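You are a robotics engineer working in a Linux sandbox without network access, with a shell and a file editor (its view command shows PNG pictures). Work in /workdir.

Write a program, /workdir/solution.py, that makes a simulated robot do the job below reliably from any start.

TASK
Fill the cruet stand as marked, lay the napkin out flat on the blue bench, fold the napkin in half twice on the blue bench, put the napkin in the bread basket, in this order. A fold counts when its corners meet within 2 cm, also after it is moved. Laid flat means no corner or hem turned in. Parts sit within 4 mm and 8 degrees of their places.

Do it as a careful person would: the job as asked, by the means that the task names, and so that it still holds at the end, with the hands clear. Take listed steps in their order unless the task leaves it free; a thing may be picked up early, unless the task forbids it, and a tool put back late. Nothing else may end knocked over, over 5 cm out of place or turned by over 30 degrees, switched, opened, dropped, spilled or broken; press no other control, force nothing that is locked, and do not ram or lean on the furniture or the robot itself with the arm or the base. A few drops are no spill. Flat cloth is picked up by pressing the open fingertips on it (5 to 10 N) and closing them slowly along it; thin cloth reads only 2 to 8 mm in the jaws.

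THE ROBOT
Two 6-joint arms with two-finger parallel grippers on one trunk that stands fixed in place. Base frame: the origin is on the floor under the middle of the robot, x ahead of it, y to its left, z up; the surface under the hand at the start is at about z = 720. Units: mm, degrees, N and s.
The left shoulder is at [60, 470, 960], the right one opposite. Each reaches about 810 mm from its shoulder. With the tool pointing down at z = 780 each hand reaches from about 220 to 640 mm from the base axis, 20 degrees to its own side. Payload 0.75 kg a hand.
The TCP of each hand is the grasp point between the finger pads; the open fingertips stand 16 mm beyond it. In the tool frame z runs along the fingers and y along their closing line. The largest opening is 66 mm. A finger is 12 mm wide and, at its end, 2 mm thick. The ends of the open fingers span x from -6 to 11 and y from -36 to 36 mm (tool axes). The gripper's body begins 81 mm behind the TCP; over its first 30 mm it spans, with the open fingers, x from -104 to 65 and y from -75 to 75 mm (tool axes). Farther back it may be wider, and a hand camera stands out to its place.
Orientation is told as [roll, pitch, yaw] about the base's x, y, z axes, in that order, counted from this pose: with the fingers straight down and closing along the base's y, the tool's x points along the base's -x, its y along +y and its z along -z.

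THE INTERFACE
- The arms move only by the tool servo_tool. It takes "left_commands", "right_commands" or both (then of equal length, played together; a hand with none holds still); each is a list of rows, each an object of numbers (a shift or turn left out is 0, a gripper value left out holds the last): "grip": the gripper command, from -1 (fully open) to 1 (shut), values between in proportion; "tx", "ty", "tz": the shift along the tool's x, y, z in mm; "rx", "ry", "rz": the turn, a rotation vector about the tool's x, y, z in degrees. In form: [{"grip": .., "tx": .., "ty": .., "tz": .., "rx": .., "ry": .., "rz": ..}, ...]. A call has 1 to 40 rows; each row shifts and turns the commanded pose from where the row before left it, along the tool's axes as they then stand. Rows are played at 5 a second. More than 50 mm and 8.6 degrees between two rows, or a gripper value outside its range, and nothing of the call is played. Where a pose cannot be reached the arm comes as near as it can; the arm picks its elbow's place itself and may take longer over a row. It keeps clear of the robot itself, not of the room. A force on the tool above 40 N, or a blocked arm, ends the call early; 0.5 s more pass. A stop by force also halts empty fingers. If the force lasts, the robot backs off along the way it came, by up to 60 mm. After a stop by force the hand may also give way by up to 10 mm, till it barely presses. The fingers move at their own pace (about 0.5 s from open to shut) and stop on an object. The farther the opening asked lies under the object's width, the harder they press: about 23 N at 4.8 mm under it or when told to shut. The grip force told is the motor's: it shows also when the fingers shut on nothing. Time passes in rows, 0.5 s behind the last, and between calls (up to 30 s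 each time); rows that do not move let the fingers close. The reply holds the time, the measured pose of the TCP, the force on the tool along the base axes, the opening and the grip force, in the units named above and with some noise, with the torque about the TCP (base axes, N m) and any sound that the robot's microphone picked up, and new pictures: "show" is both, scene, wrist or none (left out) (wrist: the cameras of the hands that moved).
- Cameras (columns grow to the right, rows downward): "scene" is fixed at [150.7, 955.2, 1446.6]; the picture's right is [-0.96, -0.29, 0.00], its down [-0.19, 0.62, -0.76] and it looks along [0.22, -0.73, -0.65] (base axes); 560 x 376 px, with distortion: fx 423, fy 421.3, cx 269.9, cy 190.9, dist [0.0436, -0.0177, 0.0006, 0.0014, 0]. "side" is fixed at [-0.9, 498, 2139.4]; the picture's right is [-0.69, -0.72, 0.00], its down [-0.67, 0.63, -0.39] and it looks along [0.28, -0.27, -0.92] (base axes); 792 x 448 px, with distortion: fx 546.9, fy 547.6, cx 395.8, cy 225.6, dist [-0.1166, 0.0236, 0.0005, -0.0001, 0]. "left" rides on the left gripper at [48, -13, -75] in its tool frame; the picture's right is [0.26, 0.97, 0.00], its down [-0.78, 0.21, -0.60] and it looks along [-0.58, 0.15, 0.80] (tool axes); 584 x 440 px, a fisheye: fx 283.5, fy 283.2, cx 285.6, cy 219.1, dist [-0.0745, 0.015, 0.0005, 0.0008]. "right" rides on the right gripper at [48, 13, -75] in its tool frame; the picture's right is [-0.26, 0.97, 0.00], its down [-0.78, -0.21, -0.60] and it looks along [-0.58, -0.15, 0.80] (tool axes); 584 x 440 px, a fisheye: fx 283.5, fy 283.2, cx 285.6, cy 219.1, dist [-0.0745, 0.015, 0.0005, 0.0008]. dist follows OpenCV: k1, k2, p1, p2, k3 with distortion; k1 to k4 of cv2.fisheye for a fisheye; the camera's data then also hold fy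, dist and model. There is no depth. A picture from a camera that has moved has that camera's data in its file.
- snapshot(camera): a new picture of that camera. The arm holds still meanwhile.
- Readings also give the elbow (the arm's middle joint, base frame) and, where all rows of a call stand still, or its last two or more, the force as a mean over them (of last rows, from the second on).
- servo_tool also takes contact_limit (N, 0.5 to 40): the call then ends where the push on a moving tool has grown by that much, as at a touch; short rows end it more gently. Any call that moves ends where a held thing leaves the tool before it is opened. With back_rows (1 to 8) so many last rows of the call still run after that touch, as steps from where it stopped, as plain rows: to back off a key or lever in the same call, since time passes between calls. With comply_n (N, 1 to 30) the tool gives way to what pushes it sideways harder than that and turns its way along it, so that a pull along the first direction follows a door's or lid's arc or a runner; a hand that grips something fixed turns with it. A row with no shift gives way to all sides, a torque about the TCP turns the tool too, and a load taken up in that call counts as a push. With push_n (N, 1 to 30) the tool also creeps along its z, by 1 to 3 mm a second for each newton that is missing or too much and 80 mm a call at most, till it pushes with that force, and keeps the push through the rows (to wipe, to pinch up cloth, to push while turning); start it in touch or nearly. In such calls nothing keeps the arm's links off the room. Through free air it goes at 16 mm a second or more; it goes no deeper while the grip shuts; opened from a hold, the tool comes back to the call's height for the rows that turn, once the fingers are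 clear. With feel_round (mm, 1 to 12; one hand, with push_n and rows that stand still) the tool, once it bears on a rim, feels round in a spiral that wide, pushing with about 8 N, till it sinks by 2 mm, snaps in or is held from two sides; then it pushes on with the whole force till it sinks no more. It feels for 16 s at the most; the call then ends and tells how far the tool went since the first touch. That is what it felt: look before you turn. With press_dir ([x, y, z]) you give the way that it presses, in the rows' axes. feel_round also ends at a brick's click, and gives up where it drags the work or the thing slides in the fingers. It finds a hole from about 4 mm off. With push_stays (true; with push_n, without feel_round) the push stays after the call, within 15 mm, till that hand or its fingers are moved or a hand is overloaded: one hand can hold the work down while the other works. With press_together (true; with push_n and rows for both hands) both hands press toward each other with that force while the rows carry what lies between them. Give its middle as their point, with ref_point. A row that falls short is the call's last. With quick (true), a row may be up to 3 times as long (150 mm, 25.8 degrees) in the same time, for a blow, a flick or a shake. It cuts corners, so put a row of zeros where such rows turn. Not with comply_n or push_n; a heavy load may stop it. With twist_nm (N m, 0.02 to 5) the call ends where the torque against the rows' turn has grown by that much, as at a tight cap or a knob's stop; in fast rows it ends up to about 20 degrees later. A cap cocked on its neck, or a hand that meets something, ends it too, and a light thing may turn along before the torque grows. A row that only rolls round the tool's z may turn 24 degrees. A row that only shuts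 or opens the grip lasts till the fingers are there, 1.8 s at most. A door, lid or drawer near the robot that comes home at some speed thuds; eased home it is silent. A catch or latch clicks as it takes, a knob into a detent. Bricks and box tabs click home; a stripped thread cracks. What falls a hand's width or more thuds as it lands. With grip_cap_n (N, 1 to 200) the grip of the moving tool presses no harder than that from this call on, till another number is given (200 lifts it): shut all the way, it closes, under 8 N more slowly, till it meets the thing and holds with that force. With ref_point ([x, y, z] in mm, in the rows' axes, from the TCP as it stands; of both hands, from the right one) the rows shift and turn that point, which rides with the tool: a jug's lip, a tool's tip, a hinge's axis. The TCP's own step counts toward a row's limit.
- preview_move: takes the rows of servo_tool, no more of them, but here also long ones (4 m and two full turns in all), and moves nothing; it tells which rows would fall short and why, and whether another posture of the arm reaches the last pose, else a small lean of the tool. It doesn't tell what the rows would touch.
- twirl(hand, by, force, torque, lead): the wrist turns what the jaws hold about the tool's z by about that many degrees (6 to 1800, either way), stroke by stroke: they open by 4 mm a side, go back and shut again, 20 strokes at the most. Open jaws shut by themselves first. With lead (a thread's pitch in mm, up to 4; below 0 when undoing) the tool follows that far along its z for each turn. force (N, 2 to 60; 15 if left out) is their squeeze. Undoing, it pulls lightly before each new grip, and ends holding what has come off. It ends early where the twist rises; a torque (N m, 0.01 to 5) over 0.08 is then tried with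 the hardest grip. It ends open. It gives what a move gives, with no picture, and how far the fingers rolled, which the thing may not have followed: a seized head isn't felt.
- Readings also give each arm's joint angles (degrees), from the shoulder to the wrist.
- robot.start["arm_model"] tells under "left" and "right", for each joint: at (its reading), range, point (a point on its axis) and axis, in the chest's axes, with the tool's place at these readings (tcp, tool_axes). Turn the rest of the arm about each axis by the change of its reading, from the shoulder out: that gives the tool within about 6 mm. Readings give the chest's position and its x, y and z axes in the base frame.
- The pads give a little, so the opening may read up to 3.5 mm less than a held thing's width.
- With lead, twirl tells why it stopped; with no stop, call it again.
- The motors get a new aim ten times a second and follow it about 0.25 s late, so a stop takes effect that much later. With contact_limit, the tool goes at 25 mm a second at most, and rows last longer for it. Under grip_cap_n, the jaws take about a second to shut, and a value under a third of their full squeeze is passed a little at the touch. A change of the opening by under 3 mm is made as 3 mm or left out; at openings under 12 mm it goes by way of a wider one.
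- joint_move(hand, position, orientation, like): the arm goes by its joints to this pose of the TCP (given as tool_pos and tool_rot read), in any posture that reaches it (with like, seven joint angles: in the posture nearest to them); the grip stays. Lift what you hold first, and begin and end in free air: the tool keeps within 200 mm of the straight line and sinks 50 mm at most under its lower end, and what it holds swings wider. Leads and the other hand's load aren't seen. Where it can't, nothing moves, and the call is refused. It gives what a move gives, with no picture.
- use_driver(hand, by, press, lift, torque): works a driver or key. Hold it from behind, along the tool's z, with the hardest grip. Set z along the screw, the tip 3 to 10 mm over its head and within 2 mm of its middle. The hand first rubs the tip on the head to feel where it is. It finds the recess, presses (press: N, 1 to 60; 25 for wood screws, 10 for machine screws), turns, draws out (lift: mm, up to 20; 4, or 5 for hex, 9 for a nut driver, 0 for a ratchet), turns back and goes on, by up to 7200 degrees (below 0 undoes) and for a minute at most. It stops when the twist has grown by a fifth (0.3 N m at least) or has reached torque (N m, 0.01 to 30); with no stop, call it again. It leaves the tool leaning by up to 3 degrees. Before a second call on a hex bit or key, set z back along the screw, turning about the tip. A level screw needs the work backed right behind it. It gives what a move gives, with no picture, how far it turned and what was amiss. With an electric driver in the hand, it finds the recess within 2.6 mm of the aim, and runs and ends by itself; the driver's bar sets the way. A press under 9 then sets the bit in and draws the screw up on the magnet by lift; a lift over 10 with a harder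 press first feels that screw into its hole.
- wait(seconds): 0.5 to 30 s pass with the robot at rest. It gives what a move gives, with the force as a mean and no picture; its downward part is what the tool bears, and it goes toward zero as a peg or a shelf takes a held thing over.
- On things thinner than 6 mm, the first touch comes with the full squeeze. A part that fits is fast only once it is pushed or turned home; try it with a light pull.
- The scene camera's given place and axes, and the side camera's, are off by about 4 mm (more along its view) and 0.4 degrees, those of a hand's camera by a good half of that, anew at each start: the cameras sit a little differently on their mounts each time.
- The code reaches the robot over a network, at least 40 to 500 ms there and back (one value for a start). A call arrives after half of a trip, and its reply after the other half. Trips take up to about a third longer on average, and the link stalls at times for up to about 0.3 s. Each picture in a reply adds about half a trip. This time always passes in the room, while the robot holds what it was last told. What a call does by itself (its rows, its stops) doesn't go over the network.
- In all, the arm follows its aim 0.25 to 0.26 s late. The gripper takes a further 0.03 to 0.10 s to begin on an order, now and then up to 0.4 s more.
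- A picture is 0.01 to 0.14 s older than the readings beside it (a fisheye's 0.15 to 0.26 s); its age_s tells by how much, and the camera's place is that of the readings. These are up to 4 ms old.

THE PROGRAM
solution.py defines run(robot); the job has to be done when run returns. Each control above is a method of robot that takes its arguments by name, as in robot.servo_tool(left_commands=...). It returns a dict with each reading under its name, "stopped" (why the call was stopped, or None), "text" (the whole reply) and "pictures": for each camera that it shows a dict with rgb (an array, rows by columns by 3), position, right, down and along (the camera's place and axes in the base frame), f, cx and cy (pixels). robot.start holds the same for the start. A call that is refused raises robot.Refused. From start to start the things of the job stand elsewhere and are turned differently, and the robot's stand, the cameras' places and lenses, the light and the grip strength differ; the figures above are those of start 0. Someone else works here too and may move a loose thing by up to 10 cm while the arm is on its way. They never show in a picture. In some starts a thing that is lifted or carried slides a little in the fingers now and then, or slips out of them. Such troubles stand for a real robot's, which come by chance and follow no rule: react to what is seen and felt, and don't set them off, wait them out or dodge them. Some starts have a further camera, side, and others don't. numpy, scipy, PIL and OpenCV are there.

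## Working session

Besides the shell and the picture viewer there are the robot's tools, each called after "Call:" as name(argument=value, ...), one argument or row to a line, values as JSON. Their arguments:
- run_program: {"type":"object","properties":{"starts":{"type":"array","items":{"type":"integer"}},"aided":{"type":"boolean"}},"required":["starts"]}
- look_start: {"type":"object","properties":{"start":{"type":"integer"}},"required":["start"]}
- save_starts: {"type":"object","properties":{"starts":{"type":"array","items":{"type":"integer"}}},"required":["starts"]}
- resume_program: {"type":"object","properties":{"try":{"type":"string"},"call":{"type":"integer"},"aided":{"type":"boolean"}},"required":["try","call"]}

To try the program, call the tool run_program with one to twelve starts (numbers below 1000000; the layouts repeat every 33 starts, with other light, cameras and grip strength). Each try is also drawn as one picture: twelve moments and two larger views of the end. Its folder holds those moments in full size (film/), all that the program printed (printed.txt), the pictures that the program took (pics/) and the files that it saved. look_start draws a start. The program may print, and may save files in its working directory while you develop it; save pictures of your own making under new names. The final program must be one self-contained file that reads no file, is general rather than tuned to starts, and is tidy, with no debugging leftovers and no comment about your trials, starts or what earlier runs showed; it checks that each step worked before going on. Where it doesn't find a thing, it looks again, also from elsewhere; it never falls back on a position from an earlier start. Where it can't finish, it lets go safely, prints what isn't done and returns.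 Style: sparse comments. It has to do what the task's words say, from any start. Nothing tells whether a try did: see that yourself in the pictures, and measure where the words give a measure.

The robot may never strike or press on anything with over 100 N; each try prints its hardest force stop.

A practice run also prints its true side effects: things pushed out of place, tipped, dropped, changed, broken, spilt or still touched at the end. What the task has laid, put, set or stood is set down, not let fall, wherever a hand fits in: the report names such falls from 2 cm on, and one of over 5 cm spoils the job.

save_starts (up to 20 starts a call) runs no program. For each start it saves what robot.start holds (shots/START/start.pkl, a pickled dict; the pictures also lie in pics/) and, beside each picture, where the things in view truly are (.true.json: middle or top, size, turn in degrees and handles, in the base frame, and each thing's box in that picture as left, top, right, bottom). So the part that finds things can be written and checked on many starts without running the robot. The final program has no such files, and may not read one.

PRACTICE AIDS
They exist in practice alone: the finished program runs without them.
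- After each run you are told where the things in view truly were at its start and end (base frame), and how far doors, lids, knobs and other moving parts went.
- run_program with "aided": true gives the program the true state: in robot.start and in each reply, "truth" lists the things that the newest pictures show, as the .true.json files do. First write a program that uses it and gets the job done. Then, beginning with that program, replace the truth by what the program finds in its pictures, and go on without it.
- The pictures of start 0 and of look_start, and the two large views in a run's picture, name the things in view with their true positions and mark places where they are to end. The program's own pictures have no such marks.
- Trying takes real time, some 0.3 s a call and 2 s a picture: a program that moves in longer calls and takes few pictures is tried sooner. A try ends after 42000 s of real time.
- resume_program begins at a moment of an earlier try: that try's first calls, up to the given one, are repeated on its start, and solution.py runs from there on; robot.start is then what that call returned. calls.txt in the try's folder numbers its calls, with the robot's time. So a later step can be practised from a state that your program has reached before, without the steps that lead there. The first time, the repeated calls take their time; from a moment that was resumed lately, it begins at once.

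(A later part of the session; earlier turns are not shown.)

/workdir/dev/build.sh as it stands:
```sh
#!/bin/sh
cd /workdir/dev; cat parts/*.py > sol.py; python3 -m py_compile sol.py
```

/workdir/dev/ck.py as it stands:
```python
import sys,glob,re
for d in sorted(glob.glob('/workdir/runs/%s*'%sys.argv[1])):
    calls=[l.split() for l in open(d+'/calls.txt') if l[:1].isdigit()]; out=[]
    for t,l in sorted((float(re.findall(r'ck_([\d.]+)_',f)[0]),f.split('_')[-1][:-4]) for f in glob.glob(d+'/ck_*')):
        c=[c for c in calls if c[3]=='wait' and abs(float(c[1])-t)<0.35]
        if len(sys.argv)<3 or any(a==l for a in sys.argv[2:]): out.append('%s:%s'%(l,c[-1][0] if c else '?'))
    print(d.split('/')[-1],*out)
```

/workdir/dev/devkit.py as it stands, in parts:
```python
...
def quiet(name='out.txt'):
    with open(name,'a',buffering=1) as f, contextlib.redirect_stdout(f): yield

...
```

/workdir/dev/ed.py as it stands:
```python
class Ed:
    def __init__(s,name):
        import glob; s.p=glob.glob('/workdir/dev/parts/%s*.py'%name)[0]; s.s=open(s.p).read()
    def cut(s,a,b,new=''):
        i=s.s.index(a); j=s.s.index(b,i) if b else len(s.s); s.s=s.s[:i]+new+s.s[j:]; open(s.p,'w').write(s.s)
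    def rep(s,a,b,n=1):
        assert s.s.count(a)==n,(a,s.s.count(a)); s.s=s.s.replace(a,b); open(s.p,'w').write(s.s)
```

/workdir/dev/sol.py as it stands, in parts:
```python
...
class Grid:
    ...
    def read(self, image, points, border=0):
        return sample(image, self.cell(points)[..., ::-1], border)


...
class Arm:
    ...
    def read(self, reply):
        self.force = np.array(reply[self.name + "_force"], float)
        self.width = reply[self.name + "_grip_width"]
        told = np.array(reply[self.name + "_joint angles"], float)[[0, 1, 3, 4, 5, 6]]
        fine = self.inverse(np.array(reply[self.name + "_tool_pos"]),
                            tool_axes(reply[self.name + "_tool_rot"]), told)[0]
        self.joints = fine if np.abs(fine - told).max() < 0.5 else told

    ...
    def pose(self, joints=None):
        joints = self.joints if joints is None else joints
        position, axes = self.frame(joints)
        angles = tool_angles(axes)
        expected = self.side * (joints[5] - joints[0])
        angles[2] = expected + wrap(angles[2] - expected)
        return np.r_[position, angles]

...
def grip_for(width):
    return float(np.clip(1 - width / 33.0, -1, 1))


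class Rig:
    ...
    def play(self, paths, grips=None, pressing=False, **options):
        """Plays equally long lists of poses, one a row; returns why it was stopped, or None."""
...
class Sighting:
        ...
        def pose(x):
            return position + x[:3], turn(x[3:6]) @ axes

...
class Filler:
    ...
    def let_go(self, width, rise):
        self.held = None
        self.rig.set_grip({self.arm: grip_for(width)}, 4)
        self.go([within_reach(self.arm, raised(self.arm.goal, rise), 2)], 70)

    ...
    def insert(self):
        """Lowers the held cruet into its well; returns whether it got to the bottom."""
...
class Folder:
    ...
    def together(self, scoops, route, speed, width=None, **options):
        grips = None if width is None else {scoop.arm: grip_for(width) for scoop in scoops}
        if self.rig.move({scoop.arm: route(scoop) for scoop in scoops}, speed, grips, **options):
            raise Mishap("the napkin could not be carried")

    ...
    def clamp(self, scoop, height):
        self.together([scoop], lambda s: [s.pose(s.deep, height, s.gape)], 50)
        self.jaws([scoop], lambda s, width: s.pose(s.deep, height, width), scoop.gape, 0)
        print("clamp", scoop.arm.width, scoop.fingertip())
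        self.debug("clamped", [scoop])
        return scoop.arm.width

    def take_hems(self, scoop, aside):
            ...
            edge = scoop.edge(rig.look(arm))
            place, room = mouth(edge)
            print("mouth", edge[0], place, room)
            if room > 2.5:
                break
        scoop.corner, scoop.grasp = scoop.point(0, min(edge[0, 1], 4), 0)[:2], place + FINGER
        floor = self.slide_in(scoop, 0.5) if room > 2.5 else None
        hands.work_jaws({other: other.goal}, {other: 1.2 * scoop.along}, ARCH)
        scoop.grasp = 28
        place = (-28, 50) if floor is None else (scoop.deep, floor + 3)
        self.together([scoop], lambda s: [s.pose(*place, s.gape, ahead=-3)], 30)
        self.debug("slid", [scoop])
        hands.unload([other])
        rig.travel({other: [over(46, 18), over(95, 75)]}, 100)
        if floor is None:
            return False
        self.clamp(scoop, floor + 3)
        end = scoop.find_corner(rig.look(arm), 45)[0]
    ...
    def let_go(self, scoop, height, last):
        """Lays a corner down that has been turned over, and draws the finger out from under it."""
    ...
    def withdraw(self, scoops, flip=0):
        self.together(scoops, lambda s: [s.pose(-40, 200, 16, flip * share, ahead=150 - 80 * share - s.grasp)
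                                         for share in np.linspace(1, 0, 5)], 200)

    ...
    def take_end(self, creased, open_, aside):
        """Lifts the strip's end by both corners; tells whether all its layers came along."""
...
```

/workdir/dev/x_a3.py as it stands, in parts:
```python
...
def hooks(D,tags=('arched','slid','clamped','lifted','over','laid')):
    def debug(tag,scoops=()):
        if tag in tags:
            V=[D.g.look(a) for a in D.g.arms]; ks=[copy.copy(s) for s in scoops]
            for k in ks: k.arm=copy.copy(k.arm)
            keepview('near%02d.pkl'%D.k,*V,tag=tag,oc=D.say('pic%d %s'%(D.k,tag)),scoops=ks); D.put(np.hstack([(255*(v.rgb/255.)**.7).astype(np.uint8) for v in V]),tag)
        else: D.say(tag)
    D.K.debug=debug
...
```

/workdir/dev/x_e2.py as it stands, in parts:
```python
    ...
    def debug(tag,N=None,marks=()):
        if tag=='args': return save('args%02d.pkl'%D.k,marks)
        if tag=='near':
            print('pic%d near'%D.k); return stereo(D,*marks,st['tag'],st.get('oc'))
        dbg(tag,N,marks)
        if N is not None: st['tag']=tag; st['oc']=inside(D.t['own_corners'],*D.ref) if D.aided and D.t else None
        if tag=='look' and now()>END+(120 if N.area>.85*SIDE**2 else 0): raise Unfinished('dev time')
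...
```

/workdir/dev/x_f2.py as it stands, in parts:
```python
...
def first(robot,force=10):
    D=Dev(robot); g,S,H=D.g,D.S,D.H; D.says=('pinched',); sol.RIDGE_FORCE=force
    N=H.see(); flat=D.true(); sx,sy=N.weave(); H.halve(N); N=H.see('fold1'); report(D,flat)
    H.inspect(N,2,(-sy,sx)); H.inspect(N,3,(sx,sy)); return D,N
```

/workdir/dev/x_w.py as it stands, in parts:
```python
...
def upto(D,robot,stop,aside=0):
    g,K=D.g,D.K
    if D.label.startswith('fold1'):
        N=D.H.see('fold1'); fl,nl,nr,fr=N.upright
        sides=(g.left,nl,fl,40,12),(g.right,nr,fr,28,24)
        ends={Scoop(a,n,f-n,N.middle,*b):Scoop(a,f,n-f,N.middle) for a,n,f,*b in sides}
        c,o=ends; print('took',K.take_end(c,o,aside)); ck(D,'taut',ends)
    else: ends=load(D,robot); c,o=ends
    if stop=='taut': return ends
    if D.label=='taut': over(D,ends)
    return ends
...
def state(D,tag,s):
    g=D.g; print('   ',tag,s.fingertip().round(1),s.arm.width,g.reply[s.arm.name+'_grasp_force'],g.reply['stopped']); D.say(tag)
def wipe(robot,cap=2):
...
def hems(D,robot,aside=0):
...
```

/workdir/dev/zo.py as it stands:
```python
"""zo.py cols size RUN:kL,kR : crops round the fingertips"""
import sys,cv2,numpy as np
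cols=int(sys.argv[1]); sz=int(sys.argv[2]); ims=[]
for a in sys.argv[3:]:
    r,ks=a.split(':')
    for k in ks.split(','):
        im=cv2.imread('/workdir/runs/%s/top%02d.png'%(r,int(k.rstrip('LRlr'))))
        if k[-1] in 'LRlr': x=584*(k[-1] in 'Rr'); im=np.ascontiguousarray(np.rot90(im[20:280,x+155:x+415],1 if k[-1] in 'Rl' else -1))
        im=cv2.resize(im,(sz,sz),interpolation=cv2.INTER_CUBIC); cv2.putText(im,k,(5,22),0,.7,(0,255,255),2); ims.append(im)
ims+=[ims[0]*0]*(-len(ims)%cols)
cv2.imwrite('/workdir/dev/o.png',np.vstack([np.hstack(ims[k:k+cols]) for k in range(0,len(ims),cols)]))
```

View /workdir/dev/o.png

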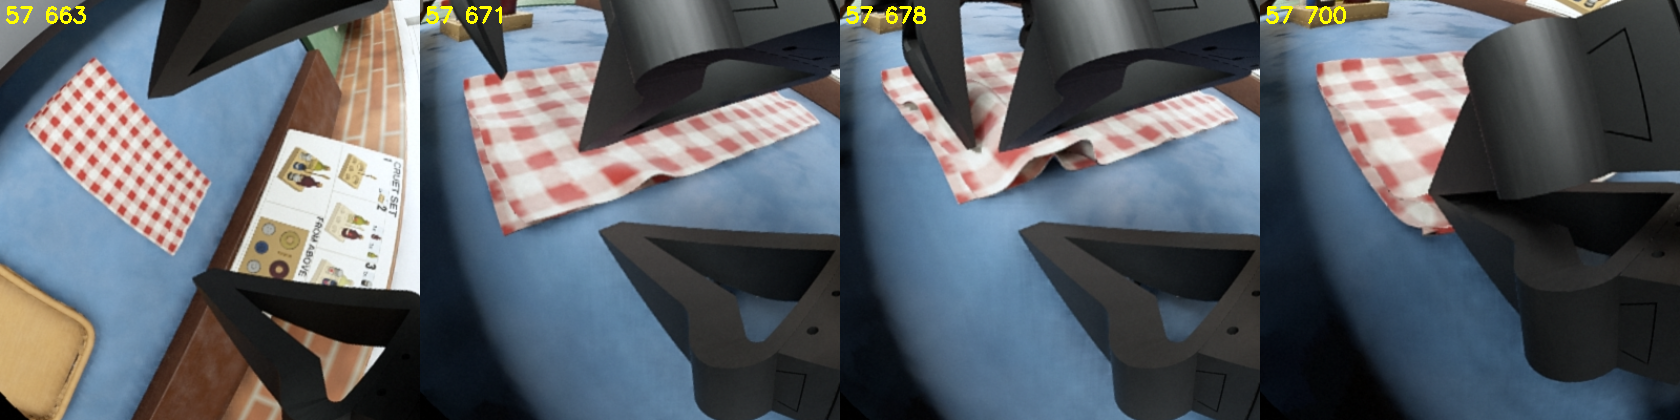

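```bash
cd /workdir/dev; cat >> x_w.py <<'EOF'
def only_hems(robot,aside=0):
    D=Dev(robot); hooks(D,('arched','under','slid','free','clamped')); g,K=D.g,D.K; clamp=K.clamp
    def c(s,h): K.debug('free',[s]); clamp(s,h); raise SystemExit
    K.clamp=c
    with quiet(), contextlib.suppress(SystemExit): hems(D,robot,aside)
EOF
cat > ../solution.py <<'EOF'
import sys; sys.path.insert(0,'/workdir/dev')
from x_w import *
def run(robot): only_hems(robot)
EOF
```

```text
(no output)
```

Call:
resume_program(
  try="141_start57",
  call=526,
  aided=true,
)

```text
start 57: the program ran to its end; ended at 702 s after 53 calls; force stops 0; side effects: cs basket was pushed out of place; cs napkin is still touched; picture: runs/143_start57/film.png
truly, at the start (base frame, mm): cruet stand middle [310.0, 429.0, 798.0], turned -79.0 degrees; oil flask middle [583.0, 368.0, 783.0], turned -14.0 degrees; vinegar flask middle [528.0, 150.0, 783.0], turned 104.0 degrees; salt shaker middle [391.0, 595.0, 752.0], turned -174.0 degrees; pepper shaker middle [608.0, 289.0, 752.0], turned -12.0 degrees; toothpick pot middle [489.0, 459.0, 753.0], turned 44.0 degrees; napkin middle [383.0, 69.0, 743.0], its own corners [[336.0, 69.0, 721.0], [389.0, -36.0, 723.0], [382.0, 26.0, 774.0], [378.0, 215.0, 721.0]], 21% lying open; blue bench top [390.0, 110.0, 720.0], turned -90.0 degrees; bread basket top [305.0, -210.0, 726.0], turned -90.0 degrees; bread basket middle [305.0, -210.0, 735.0], turned -90.0 degrees
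truly, at the end (base frame, mm): cruet stand middle [309.0, 430.0, 798.0], turned -78.0 degrees; oil flask middle [327.0, 477.0, 791.0], turned -41.0 degrees; vinegar flask middle [345.0, 395.0, 791.0], turned -157.0 degrees; salt shaker middle [263.0, 479.0, 760.0], turned 118.0 degrees; pepper shaker middle [285.0, 369.0, 760.0], turned 22.0 degrees; toothpick pot middle [273.0, 422.0, 761.0], turned 73.0 degrees; napkin middle [409.0, 6.0, 723.0], its own corners [[242.0, -55.0, 721.0], [254.0, -65.0, 741.0], [575.0, -74.0, 721.0], [573.0, -75.0, 721.0]], 48% lying open; blue bench top [390.0, 110.0, 720.0], turned -90.0 degrees; bread basket top [383.0, -369.0, 726.0], turned -89.0 degrees; bread basket middle [383.0, -369.0, 735.0], turned -89.0 degrees
```

```bash
cd /workdir/dev; cut -c1-250 ../runs/143_start57/out.txt | tail -52; python3 zo.py 5 340 143_start57:1R,2R,3R,4R,5R,1l,2l,3l,4l,5l
```

```text
 663 pic0 fold1 [[238, -65, 1], [248, -67, 5], [578, -76, 1], [577, -77, 1]] 0.49 top 14 gaps [10, 1]
   seen 0.502 [341. 164. 330. 162.]  [4. 7. 1. 1.] [4. 4.] [12, 18, 14, 9] [162. 167.]
corner [ 2.  -0.5]
 677 pic1 arched [[259, -70, 1], [266, -70, 4], [575, -76, 1], [574, -77, 1]] 0.47 top 19 gaps [7, 1]
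mouth [20.6 -5.   2.1] 58.62957933098642 9.078725891896056
[1.0, 0.4, 1.2] [0.7, -0.2, 1.7] [0.6, 0.3, 0.2] [1.1, 0.8, 1.1] [1.2, -0.2, 0.0] [1.1, 0.7, 0.2] [1.4, 0.2, 2.6] [0.7, 0.1, 3.6] [0.5, -0.1, 2.0]  687 pic2 under [[271, -67, 13], [272, -66, 17], [575, -76, 1], [574, -77, 1]] 0.47 top 27 gaps [4, 1]
 692 pic3 slid [[248, -58, 14], [253, -55, 24], [575, -77, 1], [573, -78, 1]] 0.47 top 24 gaps [11, 2]
 697 pic4 free [[241, -57, 9], [252, -59, 25], [574, -78, 1], [572, -79, 1]] 0.48 top 25 gaps [19, 2]
clamp 2.1 [27.4 24.7  2.5]
 701 pic5 clamped [[241, -53, 1], [253, -63, 21], [574, -78, 1], [572, -79, 1]] 0.48 top 21 gaps [25, 2]
```

View /workdir/dev/o.png

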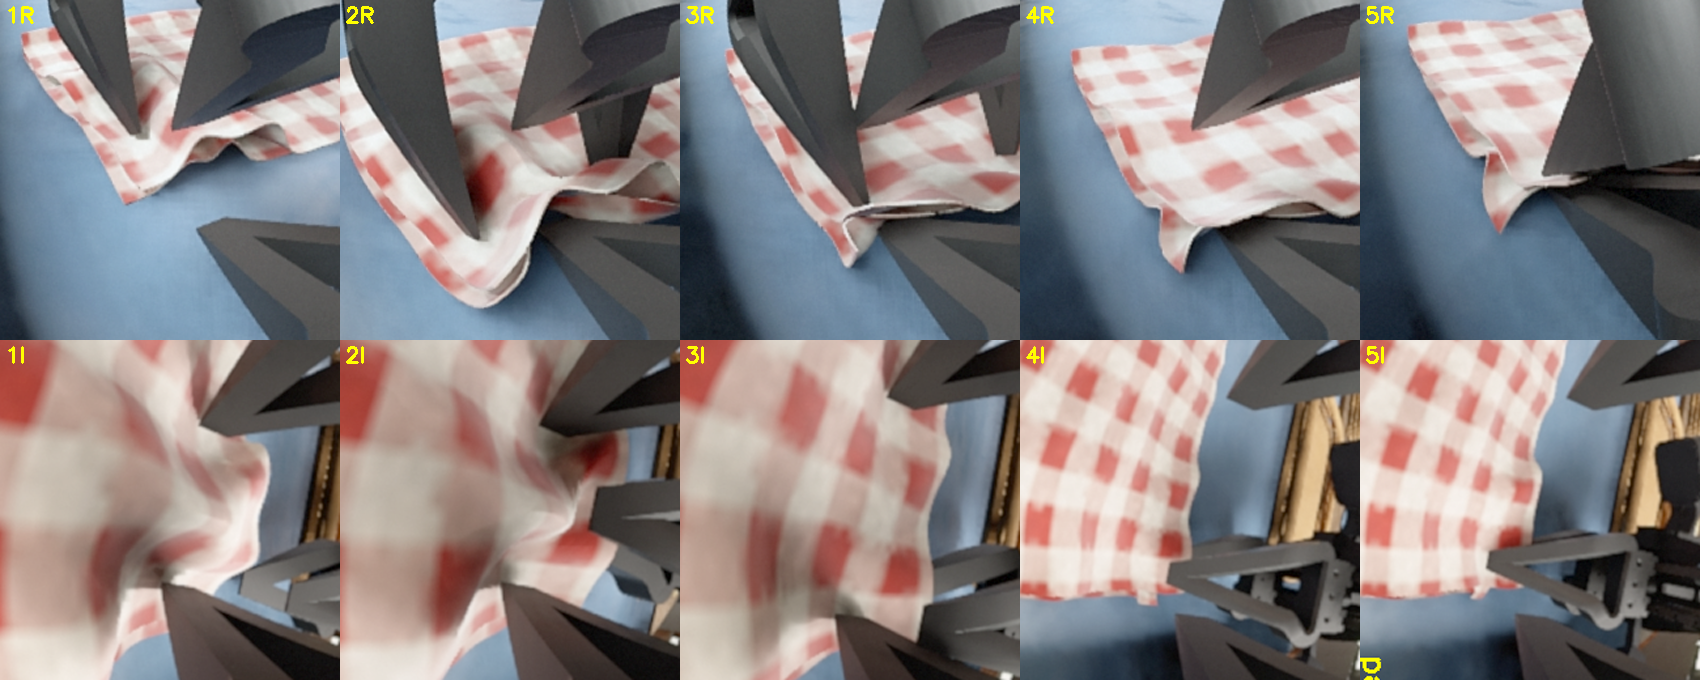

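```bash
cd /workdir/dev; python3 - <<'EOF'
from ed import Ed
e=Ed('75')
e.rep("scoop.grasp = 28\n","scoop.grasp = 36\n")
s=open('x_w.py').read()
s=s.replace("print('took',K.take_end(c,o,aside));","assert K.take_end(c,o,aside);")
open('x_w.py','w').write(s)
EOF
bash build.sh
cat > ../solution.py <<'EOF'
import sys; sys.path.insert(0,'/workdir/dev')
from x_w import *
def run(robot): wipe(robot)
EOF
```

```text
(no output)
```

Call:
resume_program(
  try="141_start57",
  call=526,
  aided=true,
)

```text
start 57: the program ran to its end; ended at 783 s after 133 calls; force stops 0; side effects: cs basket was pushed out of place; picture: runs/144_start57/film.png
truly, at the start (base frame, mm): cruet stand middle [310.0, 429.0, 798.0], turned -79.0 degrees; oil flask middle [583.0, 368.0, 783.0], turned -14.0 degrees; vinegar flask middle [528.0, 150.0, 783.0], turned 104.0 degrees; salt shaker middle [391.0, 595.0, 752.0], turned -174.0 degrees; pepper shaker middle [608.0, 289.0, 752.0], turned -12.0 degrees; toothpick pot middle [489.0, 459.0, 753.0], turned 44.0 degrees; napkin middle [383.0, 69.0, 743.0], its own corners [[336.0, 69.0, 721.0], [389.0, -36.0, 723.0], [382.0, 26.0, 774.0], [378.0, 215.0, 721.0]], 21% lying open; blue bench top [390.0, 110.0, 720.0], turned -90.0 degrees; bread basket top [305.0, -210.0, 726.0], turned -90.0 degrees; bread basket middle [305.0, -210.0, 735.0], turned -90.0 degrees
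truly, at the end (base frame, mm): cruet stand middle [309.0, 430.0, 798.0], turned -78.0 degrees; oil flask middle [327.0, 477.0, 791.0], turned -41.0 degrees; vinegar flask middle [345.0, 395.0, 791.0], turned -157.0 degrees; salt shaker middle [263.0, 479.0, 760.0], turned 118.0 degrees; pepper shaker middle [285.0, 369.0, 760.0], turned 22.0 degrees; toothpick pot middle [273.0, 422.0, 761.0], turned 73.0 degrees; napkin middle [493.0, 9.0, 724.0], its own corners [[575.0, -69.0, 725.0], [572.0, -68.0, 722.0], [570.0, -72.0, 721.0], [568.0, -74.0, 721.0]], 25% lying open; blue bench top [390.0, 110.0, 720.0], turned -90.0 degrees; bread basket top [383.0, -369.0, 726.0], turned -89.0 degrees; bread basket middle [383.0, -369.0, 735.0], turned -89.0 degrees
```

```bash
cd /workdir/dev; cut -c1-150 ../runs/144_start57/out.txt | tail -52; python3 ck.py 144_start57; rm o.png; python3 zo.py 4 400 144_start57:1R,3L,4L,4R,5L,6L,6R,7L,7R,8L,8R,9
```

```text
 663 pic0 fold1 [[238, -65, 1], [248, -67, 5], [578, -76, 1], [577, -77, 1]] 0.49 top 14 gaps [10, 1]
   seen 0.502 [341. 164. 330. 162.]  [4. 7. 1. 1.] [4. 4.] [12, 18, 14, 9] [162. 167.]
corner [ 2.  -0.5]
 676 arched [[256, -69, 1], [265, -71, 3], [576, -76, 1], [574, -77, 1]] 0.47 top 20 gaps [9, 2]
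mouth [19. -3.  1.] 70.99999852949189 8.567168506617328
[-0.5, -0.8, 1.2] [-0.3, -0.0, 0.8] [-0.2, -0.0, 1.2] [-0.4, 0.1, 0.5] [-0.3, -0.5, -0.1] [-0.4, 0.2, 1.0] [-1.5, 0.3, 1.7] [-0.8, 0.1, 1.7] [0.6, -1.
 691 slid [[244, -63, 5], [253, -56, 23], [576, -76, 1], [575, -77, 1]] 0.47 top 24 gaps [21, 1]
clamp 2.1 [35.7 24.8  3.3]
 698 pic1 clamped [[243, -61, 11], [255, -64, 21], [576, -76, 1], [575, -77, 1]] 0.48 top 21 gaps [15, 1]
corner [ 4.  20.5]
under 0.0
 701 pic2 lifted [[256, -65, 52], [268, -67, 63], [576, -76, 1], [575, -77, 1]] 0.46 top 63 gaps [16, 1]
corner [-3.5  7.5]
[0.9, 0.5, 3.0] [0.7, -0.9, 3.3] [0.7, -1.1, 1.7] [0.5, -1.3, 1.3] [0.3, -1.6, 1.2] [1.4, -0.9, 2.6] [1.0, -1.0, 2.9]  716 under [[242, -64, 15], [253
clamp 1.6 [24.8 11.2  4.3]
 720 pic3 clamped [[242, -64, 14], [253, -66, 26], [576, -75, 1], [575, -77, 1]] 0.47 top 26 gaps [16, 2]
lag 12 -3.05692122278081
lag 5 -0.6815484985096543
lag -2 -0.9787884366520871
lag -9 1.737045193129708
lag -16 5.289678713744133
under 0.0
 726 pic4 lifted [[267, -60, 76], [279, -62, 88], [573, -76, 1], [571, -77, 1]] 0.45 top 88 gaps [17, 2]
left -2.445904619054465 span 142.0156692979668
 742 pic5 over [[561, -51, 54], [546, -68, 51], [568, -76, 1], [567, -77, 1]] 0.25 top 56 gaps [22, 59, 55, 59, 54, 1]
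corner [ 1. -6.]
corner [11.   0.5]
tips [array([0.1, 3.4, 2.8]), array([ 2. ,  2. , -0.6])]
 747 pic6 laid [[567, -57, 31], [550, -68, 34], [568, -76, 2], [567, -77, 1]] 0.25 top 34 gaps [20, 34, 37, 36, 38, 1]
    down [36.  26.1 13.6] 1.8 33.6 None
 747 down [[567, -57, 31], [550, -68, 34], [568, -76, 2], [567, -77, 1]] 0.25 top 34 gaps [20, 34, 37, 36, 38, 1]
    cap [35.2 25.5 13.5] 2.5 3.6 None
 749 cap [[568, -57, 32], [550, -69, 34], [568, -76, 2], [567, -77, 1]] 0.25 top 34 gaps [21, 35, 37, 36, 37, 1]
    w [35.2 21.2 14.2] 2.8 3.2 None
 750 w [[567, -62, 34], [550, -74, 34], [568, -76, 2], [567, -77, 1]] 0.25 top 34 gaps [20, 34, 36, 36, 37, 1]
    w [37.9 17.  15. ] 2.8 3.3 None
 751 w [[563, -62, 38], [547, -77, 35], [568, -76, 2], [567, -77, 1]] 0.25 top 38 gaps [22, 38, 39, 40, 39, 1]
    w [40.3 12.8 14.2] 3.0 3.6 None
 752 w [[562, -66, 35], [546, -79, 33], [568, -76, 1], [567, -77, 1]] 0.25 top 35 gaps [20, 35, 38, 36, 38, 1]
    w [40.2  2.5 14.4] 2.3 5.2 None
 754 w [[560, -80, 36], [548, -81, 27], [568, -76, 1], [567, -77, 1]] 0.26 top 36 gaps [15, 36, 33, 35, 32, 1]
    w [39.3  1.4 15.7] 2.3 3.0 None
 755 w [[561, -80, 37], [549, -82, 29], [568, -76, 1], [567, -77, 1]] 0.26 top 37 gaps [14, 36, 34, 36, 33, 1]
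    w [40.7 -2.6 17.7] 2.3 4.3 None
 756 w [[559, -84, 39], [548, -85, 30], [568, -76, 1], [567, -77, 1]] 0.26 top 39 gaps [14, 39, 36, 39, 35, 1]
    w [40.2 -6.3 16.6] 2.5 4.5 None
 757 w [[560, -87, 38], [549, -88, 29], [569, -76, 1], [567, -77, 1]] 0.26 top 38 gaps [14, 39, 36, 38, 35, 2]
 759 pic7 wiped [[559, -87, 39], [548, -88, 30], [569, -76, 1], [567, -77, 1]] 0.26 top 39 gaps [14, 40, 37, 40, 36, 2]
 764 pic8 laid [[574, -73, 5], [571, -72, 2], [569, -76, 1], [567, -78, 1]] 0.25 top 32 gaps [4, 7, 4, 9, 7, 2]
 780 pic9 fold2 [[574, -73, 5], [571, -72, 2], [569, -76, 1], [567, -78, 1]] 0.25 top 13 gaps [4, 7, 4, 9, 7, 2]
   seen 0.260 [167. 171. 169. 168.]  [5. 4. 7. 2.] [4. 2.] [14, 14, 19, 12] 
144_start57 fold1.0:533 taut:607 over:617 fold2.9:659
```

View /workdir/dev/o.png

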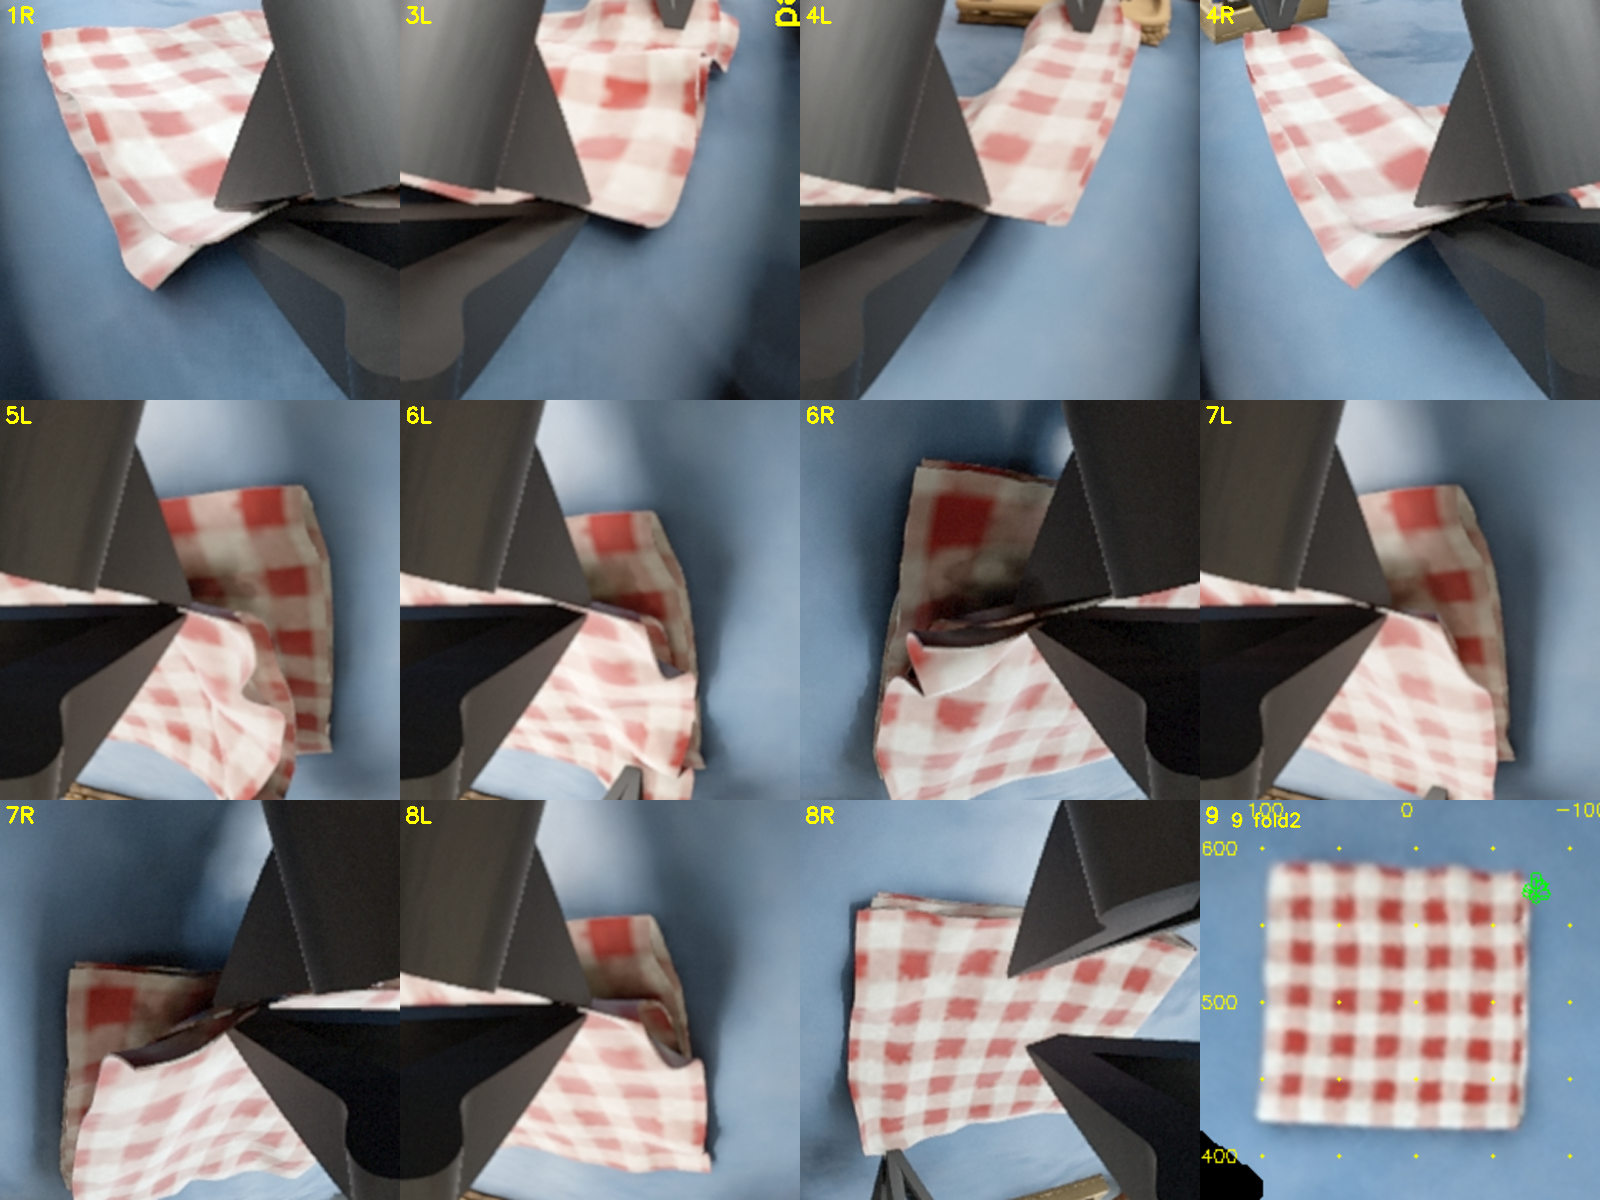

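```bash
cd /workdir/dev
cat >> x_w.py <<'EOF'
def rel(robot,mode):
    D=Dev(robot); hooks(D,()); g,K=D.g,D.K
    with quiet():
        ends=upto(D,robot,'over'); c,o=ends.values(); P=lambda s,i,h,w=0:s.pose(i,h,w,FLIP,SLOPE+5)
        if mode=='base': K.let_go(c,22,False); K.let_go(o,12,True)
        else:
            K.together([c,o],lambda s:[P(s,s.deep,22 if s is c else 12)],60,pressing=True)
            o.deep-=mode; K.together([o],lambda s:[P(s,s.deep,12)],40,pressing=True); state(D,'pulled',o); state(D,'left',c)
            g.play({g.right:[P(o,o.deep,12,w) for w in(8,16,16)]},{g.right:[grip_for(w) for w in(8,16,16)]},pressing=True); state(D,'open',o)
            K.together([o],lambda s:[P(s,-18,12,16),P(s,-28,70,16)],60); state(D,'out',o)
            K.let_go(c,22,False)
        K.withdraw([c,o],FLIP); D.H.see('fold2')
EOF
cat > ../solution.py <<'EOF'
import sys; sys.path.insert(0,'/workdir/dev')
from x_w import *
def run(robot): rel(robot,16)
EOF
```

```text
(no output)
```

Call:
resume_program(
  try="144_start57",
  call=617,
  aided=true,
)

```text
start 57: the program ran to its end; ended at 771 s after 20 calls; force stops 0; side effects: cs basket was pushed out of place; picture: runs/145_start57/film.png
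truly, at the start (base frame, mm): cruet stand middle [310.0, 429.0, 798.0], turned -79.0 degrees; oil flask middle [583.0, 368.0, 783.0], turned -14.0 degrees; vinegar flask middle [528.0, 150.0, 783.0], turned 104.0 degrees; salt shaker middle [391.0, 595.0, 752.0], turned -174.0 degrees; pepper shaker middle [608.0, 289.0, 752.0], turned -12.0 degrees; toothpick pot middle [489.0, 459.0, 753.0], turned 44.0 degrees; napkin middle [383.0, 69.0, 743.0], its own corners [[336.0, 69.0, 721.0], [389.0, -36.0, 723.0], [382.0, 26.0, 774.0], [378.0, 215.0, 721.0]], 21% lying open; blue bench top [390.0, 110.0, 720.0], turned -90.0 degrees; bread basket top [305.0, -210.0, 726.0], turned -90.0 degrees; bread basket middle [305.0, -210.0, 735.0], turned -90.0 degrees
truly, at the end (base frame, mm): cruet stand middle [309.0, 430.0, 798.0], turned -78.0 degrees; oil flask middle [327.0, 477.0, 791.0], turned -41.0 degrees; vinegar flask middle [345.0, 395.0, 791.0], turned -157.0 degrees; salt shaker middle [263.0, 479.0, 760.0], turned 118.0 degrees; pepper shaker middle [285.0, 369.0, 760.0], turned 22.0 degrees; toothpick pot middle [273.0, 422.0, 761.0], turned 73.0 degrees; napkin middle [492.0, 9.0, 724.0], its own corners [[574.0, -67.0, 725.0], [569.0, -70.0, 722.0], [569.0, -72.0, 721.0], [568.0, -74.0, 721.0]], 25% lying open; blue bench top [390.0, 110.0, 720.0], turned -90.0 degrees; bread basket top [383.0, -369.0, 726.0], turned -89.0 degrees; bread basket middle [383.0, -369.0, 735.0], turned -89.0 degrees
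```

```bash
cd /workdir/dev; cut -c1-150 ../runs/145_start57/out.txt | tail -52; sed -i "s/rel(robot,16)/rel(robot,'base')/" ../solution.py
```

```text
    pulled [39.9 18.5 18.2] 2.1 32.8 None
 748 pulled [[563, -63, 37], [546, -76, 38], [568, -76, 1], [567, -77, 1]] 0.25 top 38 gaps [21, 38, 43, 38, 42, 1]
    left [26.9  4.4 24.9] 1.6 33.3 None
 748 left [[563, -63, 37], [546, -76, 38], [568, -76, 1], [567, -77, 1]] 0.25 top 38 gaps [21, 38, 43, 38, 42, 1]
    open [36.6  9.  11.6] 16.1 0.0 None
 749 open [[574, -68, 15], [566, -73, 15], [568, -76, 1], [567, -78, 1]] 0.25 top 32 gaps [9, 17, 14, 18, 14, 2]
    out [ 35.9 -27.9  70.6] 16.1 0.0 None
 752 out [[574, -70, 5], [567, -74, 2], [568, -76, 1], [567, -78, 1]] 0.25 top 32 gaps [8, 9, 2, 11, 4, 2]
 753 laid [[575, -70, 5], [568, -74, 2], [568, -76, 1], [567, -78, 1]] 0.25 top 31 gaps [8, 10, 2, 11, 4, 2]
 769 pic0 fold2 [[573, -71, 5], [568, -74, 2], [568, -76, 1], [567, -78, 1]] 0.25 top 15 gaps [6, 8, 2, 10, 4, 2]
   seen 0.260 [167. 170. 171. 168.]  [5. 6. 7. 3.] [5. 2.] [14, 19, 19, 12] 
```

Call:
resume_program(
  try="144_start57",
  call=617,
  aided=true,
)

```text
start 57: the program ran to its end; ended at 770 s after 16 calls; force stops 0; side effects: cs basket was pushed out of place; picture: runs/146_start57/film.png
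truly, at the start (base frame, mm): cruet stand middle [310.0, 429.0, 798.0], turned -79.0 degrees; oil flask middle [583.0, 368.0, 783.0], turned -14.0 degrees; vinegar flask middle [528.0, 150.0, 783.0], turned 104.0 degrees; salt shaker middle [391.0, 595.0, 752.0], turned -174.0 degrees; pepper shaker middle [608.0, 289.0, 752.0], turned -12.0 degrees; toothpick pot middle [489.0, 459.0, 753.0], turned 44.0 degrees; napkin middle [383.0, 69.0, 743.0], its own corners [[336.0, 69.0, 721.0], [389.0, -36.0, 723.0], [382.0, 26.0, 774.0], [378.0, 215.0, 721.0]], 21% lying open; blue bench top [390.0, 110.0, 720.0], turned -90.0 degrees; bread basket top [305.0, -210.0, 726.0], turned -90.0 degrees; bread basket middle [305.0, -210.0, 735.0], turned -90.0 degrees
truly, at the end (base frame, mm): cruet stand middle [309.0, 430.0, 798.0], turned -78.0 degrees; oil flask middle [327.0, 477.0, 791.0], turned -41.0 degrees; vinegar flask middle [345.0, 395.0, 791.0], turned -157.0 degrees; salt shaker middle [263.0, 479.0, 760.0], turned 118.0 degrees; pepper shaker middle [285.0, 369.0, 760.0], turned 22.0 degrees; toothpick pot middle [273.0, 422.0, 761.0], turned 73.0 degrees; napkin middle [491.0, 7.0, 724.0], its own corners [[570.0, -71.0, 725.0], [561.0, -77.0, 722.0], [569.0, -72.0, 721.0], [568.0, -74.0, 721.0]], 26% lying open; blue bench top [390.0, 110.0, 720.0], turned -90.0 degrees; bread basket top [383.0, -369.0, 726.0], turned -89.0 degrees; bread basket middle [383.0, -369.0, 735.0], turned -89.0 degrees
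```

```bash
cd /workdir/dev; cut -c1-150 ../runs/146_start57/out.txt | tail -52
```

```text
 747 laid [[565, -53, 46], [549, -68, 45], [568, -76, 1], [567, -77, 1]] 0.25 top 46 gaps [21, 50, 48, 51, 48, 1]
 751 laid [[569, -59, 29], [552, -69, 32], [568, -76, 2], [567, -77, 1]] 0.25 top 32 gaps [19, 31, 34, 33, 35, 1]
 768 pic0 fold2 [[569, -75, 5], [560, -81, 2], [568, -76, 1], [567, -78, 1]] 0.26 top 15 gaps [11, 4, 9, 5, 7, 2]
   seen 0.258 [165. 170. 172. 166.]  [4. 4. 9. 3.] [6. 3.] [14, 18, 26, 14] 
```

```bash
cd /workdir/dev
for r in 137_start53 137_start58; do grep -a -B7 "hem was not" ../runs/$r/out.txt | cut -c1-170; echo; done; cat k23.py | head -30; grep -a -n "curl\|pic.* look\|seen" ../runs/137_start56/out.txt | sed -E 's/\[\[.*\]\]//' | cut -c1-150 | sed -n 20,90p
```

```text
layers [246.7 -73.7] (np.float32(0.85985816), array([-2.9,  1.2]))
pic13 near
layers [579.8 -77. ] (np.float32(0.8609117), array([-1. ,  5.1]))
JUDGE [[0.0, 0.0], [1.2, 0.0], [0.1, 5.1], [1.7, 0.0]] 5.3
RESULT fold1 6 True the napkin's corners do not meet
corner [-0.5 -0.5]
 967 pic14 arched [[269, -75, 1], [270, -77, 3], [575, -78, 1], [581, -76, 1]] 0.46 top 23 gaps [3, 6]
mishap the napkin's hem was not found

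layers [583.1 -75.4] (np.float32(0.6899885), array([-2. , -0.1]))
JUDGE [[0.0, 0.0], [1.0, 1.0], [0.0, 0.8], [0.4, 0.0]] 1.4
RESULT fold1 17 True the napkin's corners do not meet
corner [ 1.5 -0.5]
 821 pic18 arched [[578, -74, 2], [275, -74, 1], [274, -84, 1], [561, -78, 4]] 0.46 top 24 gaps [10, 17]
mouth [23.4 -2.   0. ] 64.37569276249141 -2.4002728024123847
 825 pic19 arched [[578, -74, 2], [288, -75, 1], [288, -85, 1], [561, -78, 4]] 0.46 top 25 gaps [10, 17]
mishap the napkin's hem was not found

from devkit import *
import sol,re
def scooped(runs):
    """(name, kind, scoop, view, oc)"""
    for d in sorted(sum((glob.glob('/workdir/runs/%s*'%r) for r in runs),[])):
        times={int(l.split()[0]):float(l.split()[1]) for l in open(d+'/calls.txt') if l[0].isdigit()}
        L=open(d+'/out.txt').read()
        for f in sorted(glob.glob(d+'/near*.pkl')):
            p=pickle.load(open(f,'rb')); k=int(f[-6:-4]); name=d[-2:]+':%d'%k
            if 'scoops' not in p: continue
            for s in p['scoops']:
                v=p['views'][s.arm.side<0]
                if p['tag']=='arched' and not os.path.exists(d+'/near%02d.pkl'%(k-1)) or p['tag']=='arched' and 'scoops' not in pickle.load(open(d+'/near%02d.pkl'%(k-1),'rb')):
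                    t=int(re.search(r'(\d+) pic%d arched'%k,L)[1]); fs=[g for n,g in sorted((int(g.split('/')[-1].split('_')[0]),g) for g in glob.glob(d+'/pics/*.png')) if n]; T=[float(l.split()[1]) for l in open(d+'/calls.txt') if 'snapshot' in l]
                    g=[g for n,g in zip(T,fs) if n<t-3 and 'right' in g][-1]; lk=pickle.load(open(d+'/look%02d.pkl'%(k-3),'rb')); N=Napkin(lk['views'],lk['room'])
                    s0=copy.copy(s); s0.corner=N.upright[2]; yield name,'first',s0,loadv(g,v,40),lk['oc']
                yield name,p['tag'],s,v,p['oc']
if __name__=='__main__':
    C=list(scooped(['135','136'])); save('/workdir/dev/scooped.pkl',C); print(len(C))
143: 783 pic12 look  0.59 top 46 gaps []
144:   seen 0.599 [338. 313. 266. 194.]  [39. 20. 19. 19.] [58. 19.] [19, 12, 26, 36] 
148: 830 pic13 look  0.93 top 25 shear 3.2 322 301
149:   seen 0.972 [341. 336. 300. 328.] 0.7 [ 2. 10. 10.  5.] [7. 4.] [14, 14, 17, 14] 
153: 846 pic14 look  0.97 top 19 shear 1.0 328 317
154:   seen 1.004 [339. 331. 322. 333.] 0.5 [ 1.  7. 15.  6.] [11.  5.] [14, 14, 19, 12] 
156:curl [321.1 211.1] 5.0
158:curl [620.5 174.4] 14.8
162: 909 pic17 look  0.94 top 15 shear 2.4 318 322
163:   seen 0.982 [336. 328. 307. 340.] -0.2 [3. 8. 6. 8.] [7. 5.] [14, 14, 13, 15] 
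167: 927 pic18 look  0.97 top 9 shear 0.8 329 324
168:   seen 1.011 [331. 337. 328. 332.] -0.2 [2. 6. 8. 6.] [6. 5.] [14, 14, 16, 13] 
170:curl [584.1 175. ] 5.5
172:curl [259.1 156.1] 3.2
174:curl [ 599.4 -150.6] 5.4
176:curl [ 271.1 -169.2] -0.8
182:1040 pic23 look  0.86 top 25 shear 1.8 288 318
183:   seen 0.891 [287. 327. 308. 329.] 2.3 [ 5.  6. 12. 12.] [10.  7.] [13, 13, 15, 16] 
187:1061 pic24 look  0.97 top 9 shear 0.7 323 323
188:   seen 0.999 [326. 332. 331. 332.] -0.5 [ 3.  6. 10.  7.] [8. 4.] [14, 16, 13, 14] 
190:curl [294.5 164.5] 4.9
192:curl [620.8 161.2] 5.6
194:curl [ 296.5 -163.5] 0.0
196:curl [ 612.2 -159.8] 6.4
202:1158 pic29 look  0.81 top 27 shear 1.1 275 316
203:   seen 0.849 [282. 325. 286. 328.]  [ 8.  7. 12. 11.] [10.  6.] [13, 14, 14, 14] 
207:1204 pic30 look  0.96 top 10 shear -0.4 325 323
208:   seen 1.009 [331. 330. 332. 334.] -1.2 [2. 8. 6. 7.] [5. 3.] [13, 14, 14, 17] 
211:curl [563.5 164.5] 6.3
213:curl [237.7 164.7] 5.6
215:curl [ 567.3 -155.7] 6.8
217:curl [ 244.8 -161.8] 25.8
221:1283 pic35 look  0.97 top 11 shear -0.8 326 328
222:   seen 1.018 [337. 330. 330. 337.] -1.2 [5. 8. 6. 1.] [5. 5.] [14, 14, 14, 12] 
224:curl [574.4 145.7] 5.2
226:curl [250.4 164.4] -0.3
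229:curl [ 567.7 -175.3] 6.2
231:curl [ 241.7 -168.6] 25.0
235:1362 pic40 look  0.98 top 10 shear -1.2 329 327
236:   seen 1.020 [333. 329. 336. 337.] -1.4 [3. 8. 7. 2.] [5. 3.] [12, 14, 13, 13] 
238:curl [569.8 162.2] 5.8
240:curl [239.8 174.8] 30.7
244:1421 pic43 look  0.98 top 10 shear -1.2 328 328
245:   seen 1.022 [333. 330. 337. 335.] -1.3 [3. 8. 7. 2.] [5. 3.] [14, 14, 13, 15] 
247:curl [572.8 157.2] 5.7
249:curl [241. 166.] 0.0
251:curl [ 572.5 -163.5] 6.4
253:curl [ 247.5 -165.5] 28.2
257:1499 pic48 look  0.97 top 10 shear -1.1 328 328
258:   seen 1.023 [335. 330. 335. 336.] -1.1 [4. 7. 7. 2.] [5. 5.] [14, 14, 13, 13] 
260:curl [573.8 152.2] 4.8
262:curl [243.8 164.8] 0.0
266:curl [ 569.5 -169.5] 6.3
268:curl [ 243.7 -165.7] 21.9
272:1577 pic53 look  0.95 top 11 shear -0.7 323 322
273:   seen 1.007 [330. 332. 331. 334.] -1.1 [ 5.  7.  7. 10.] [8. 5.] [17, 14, 13, 17] 
```

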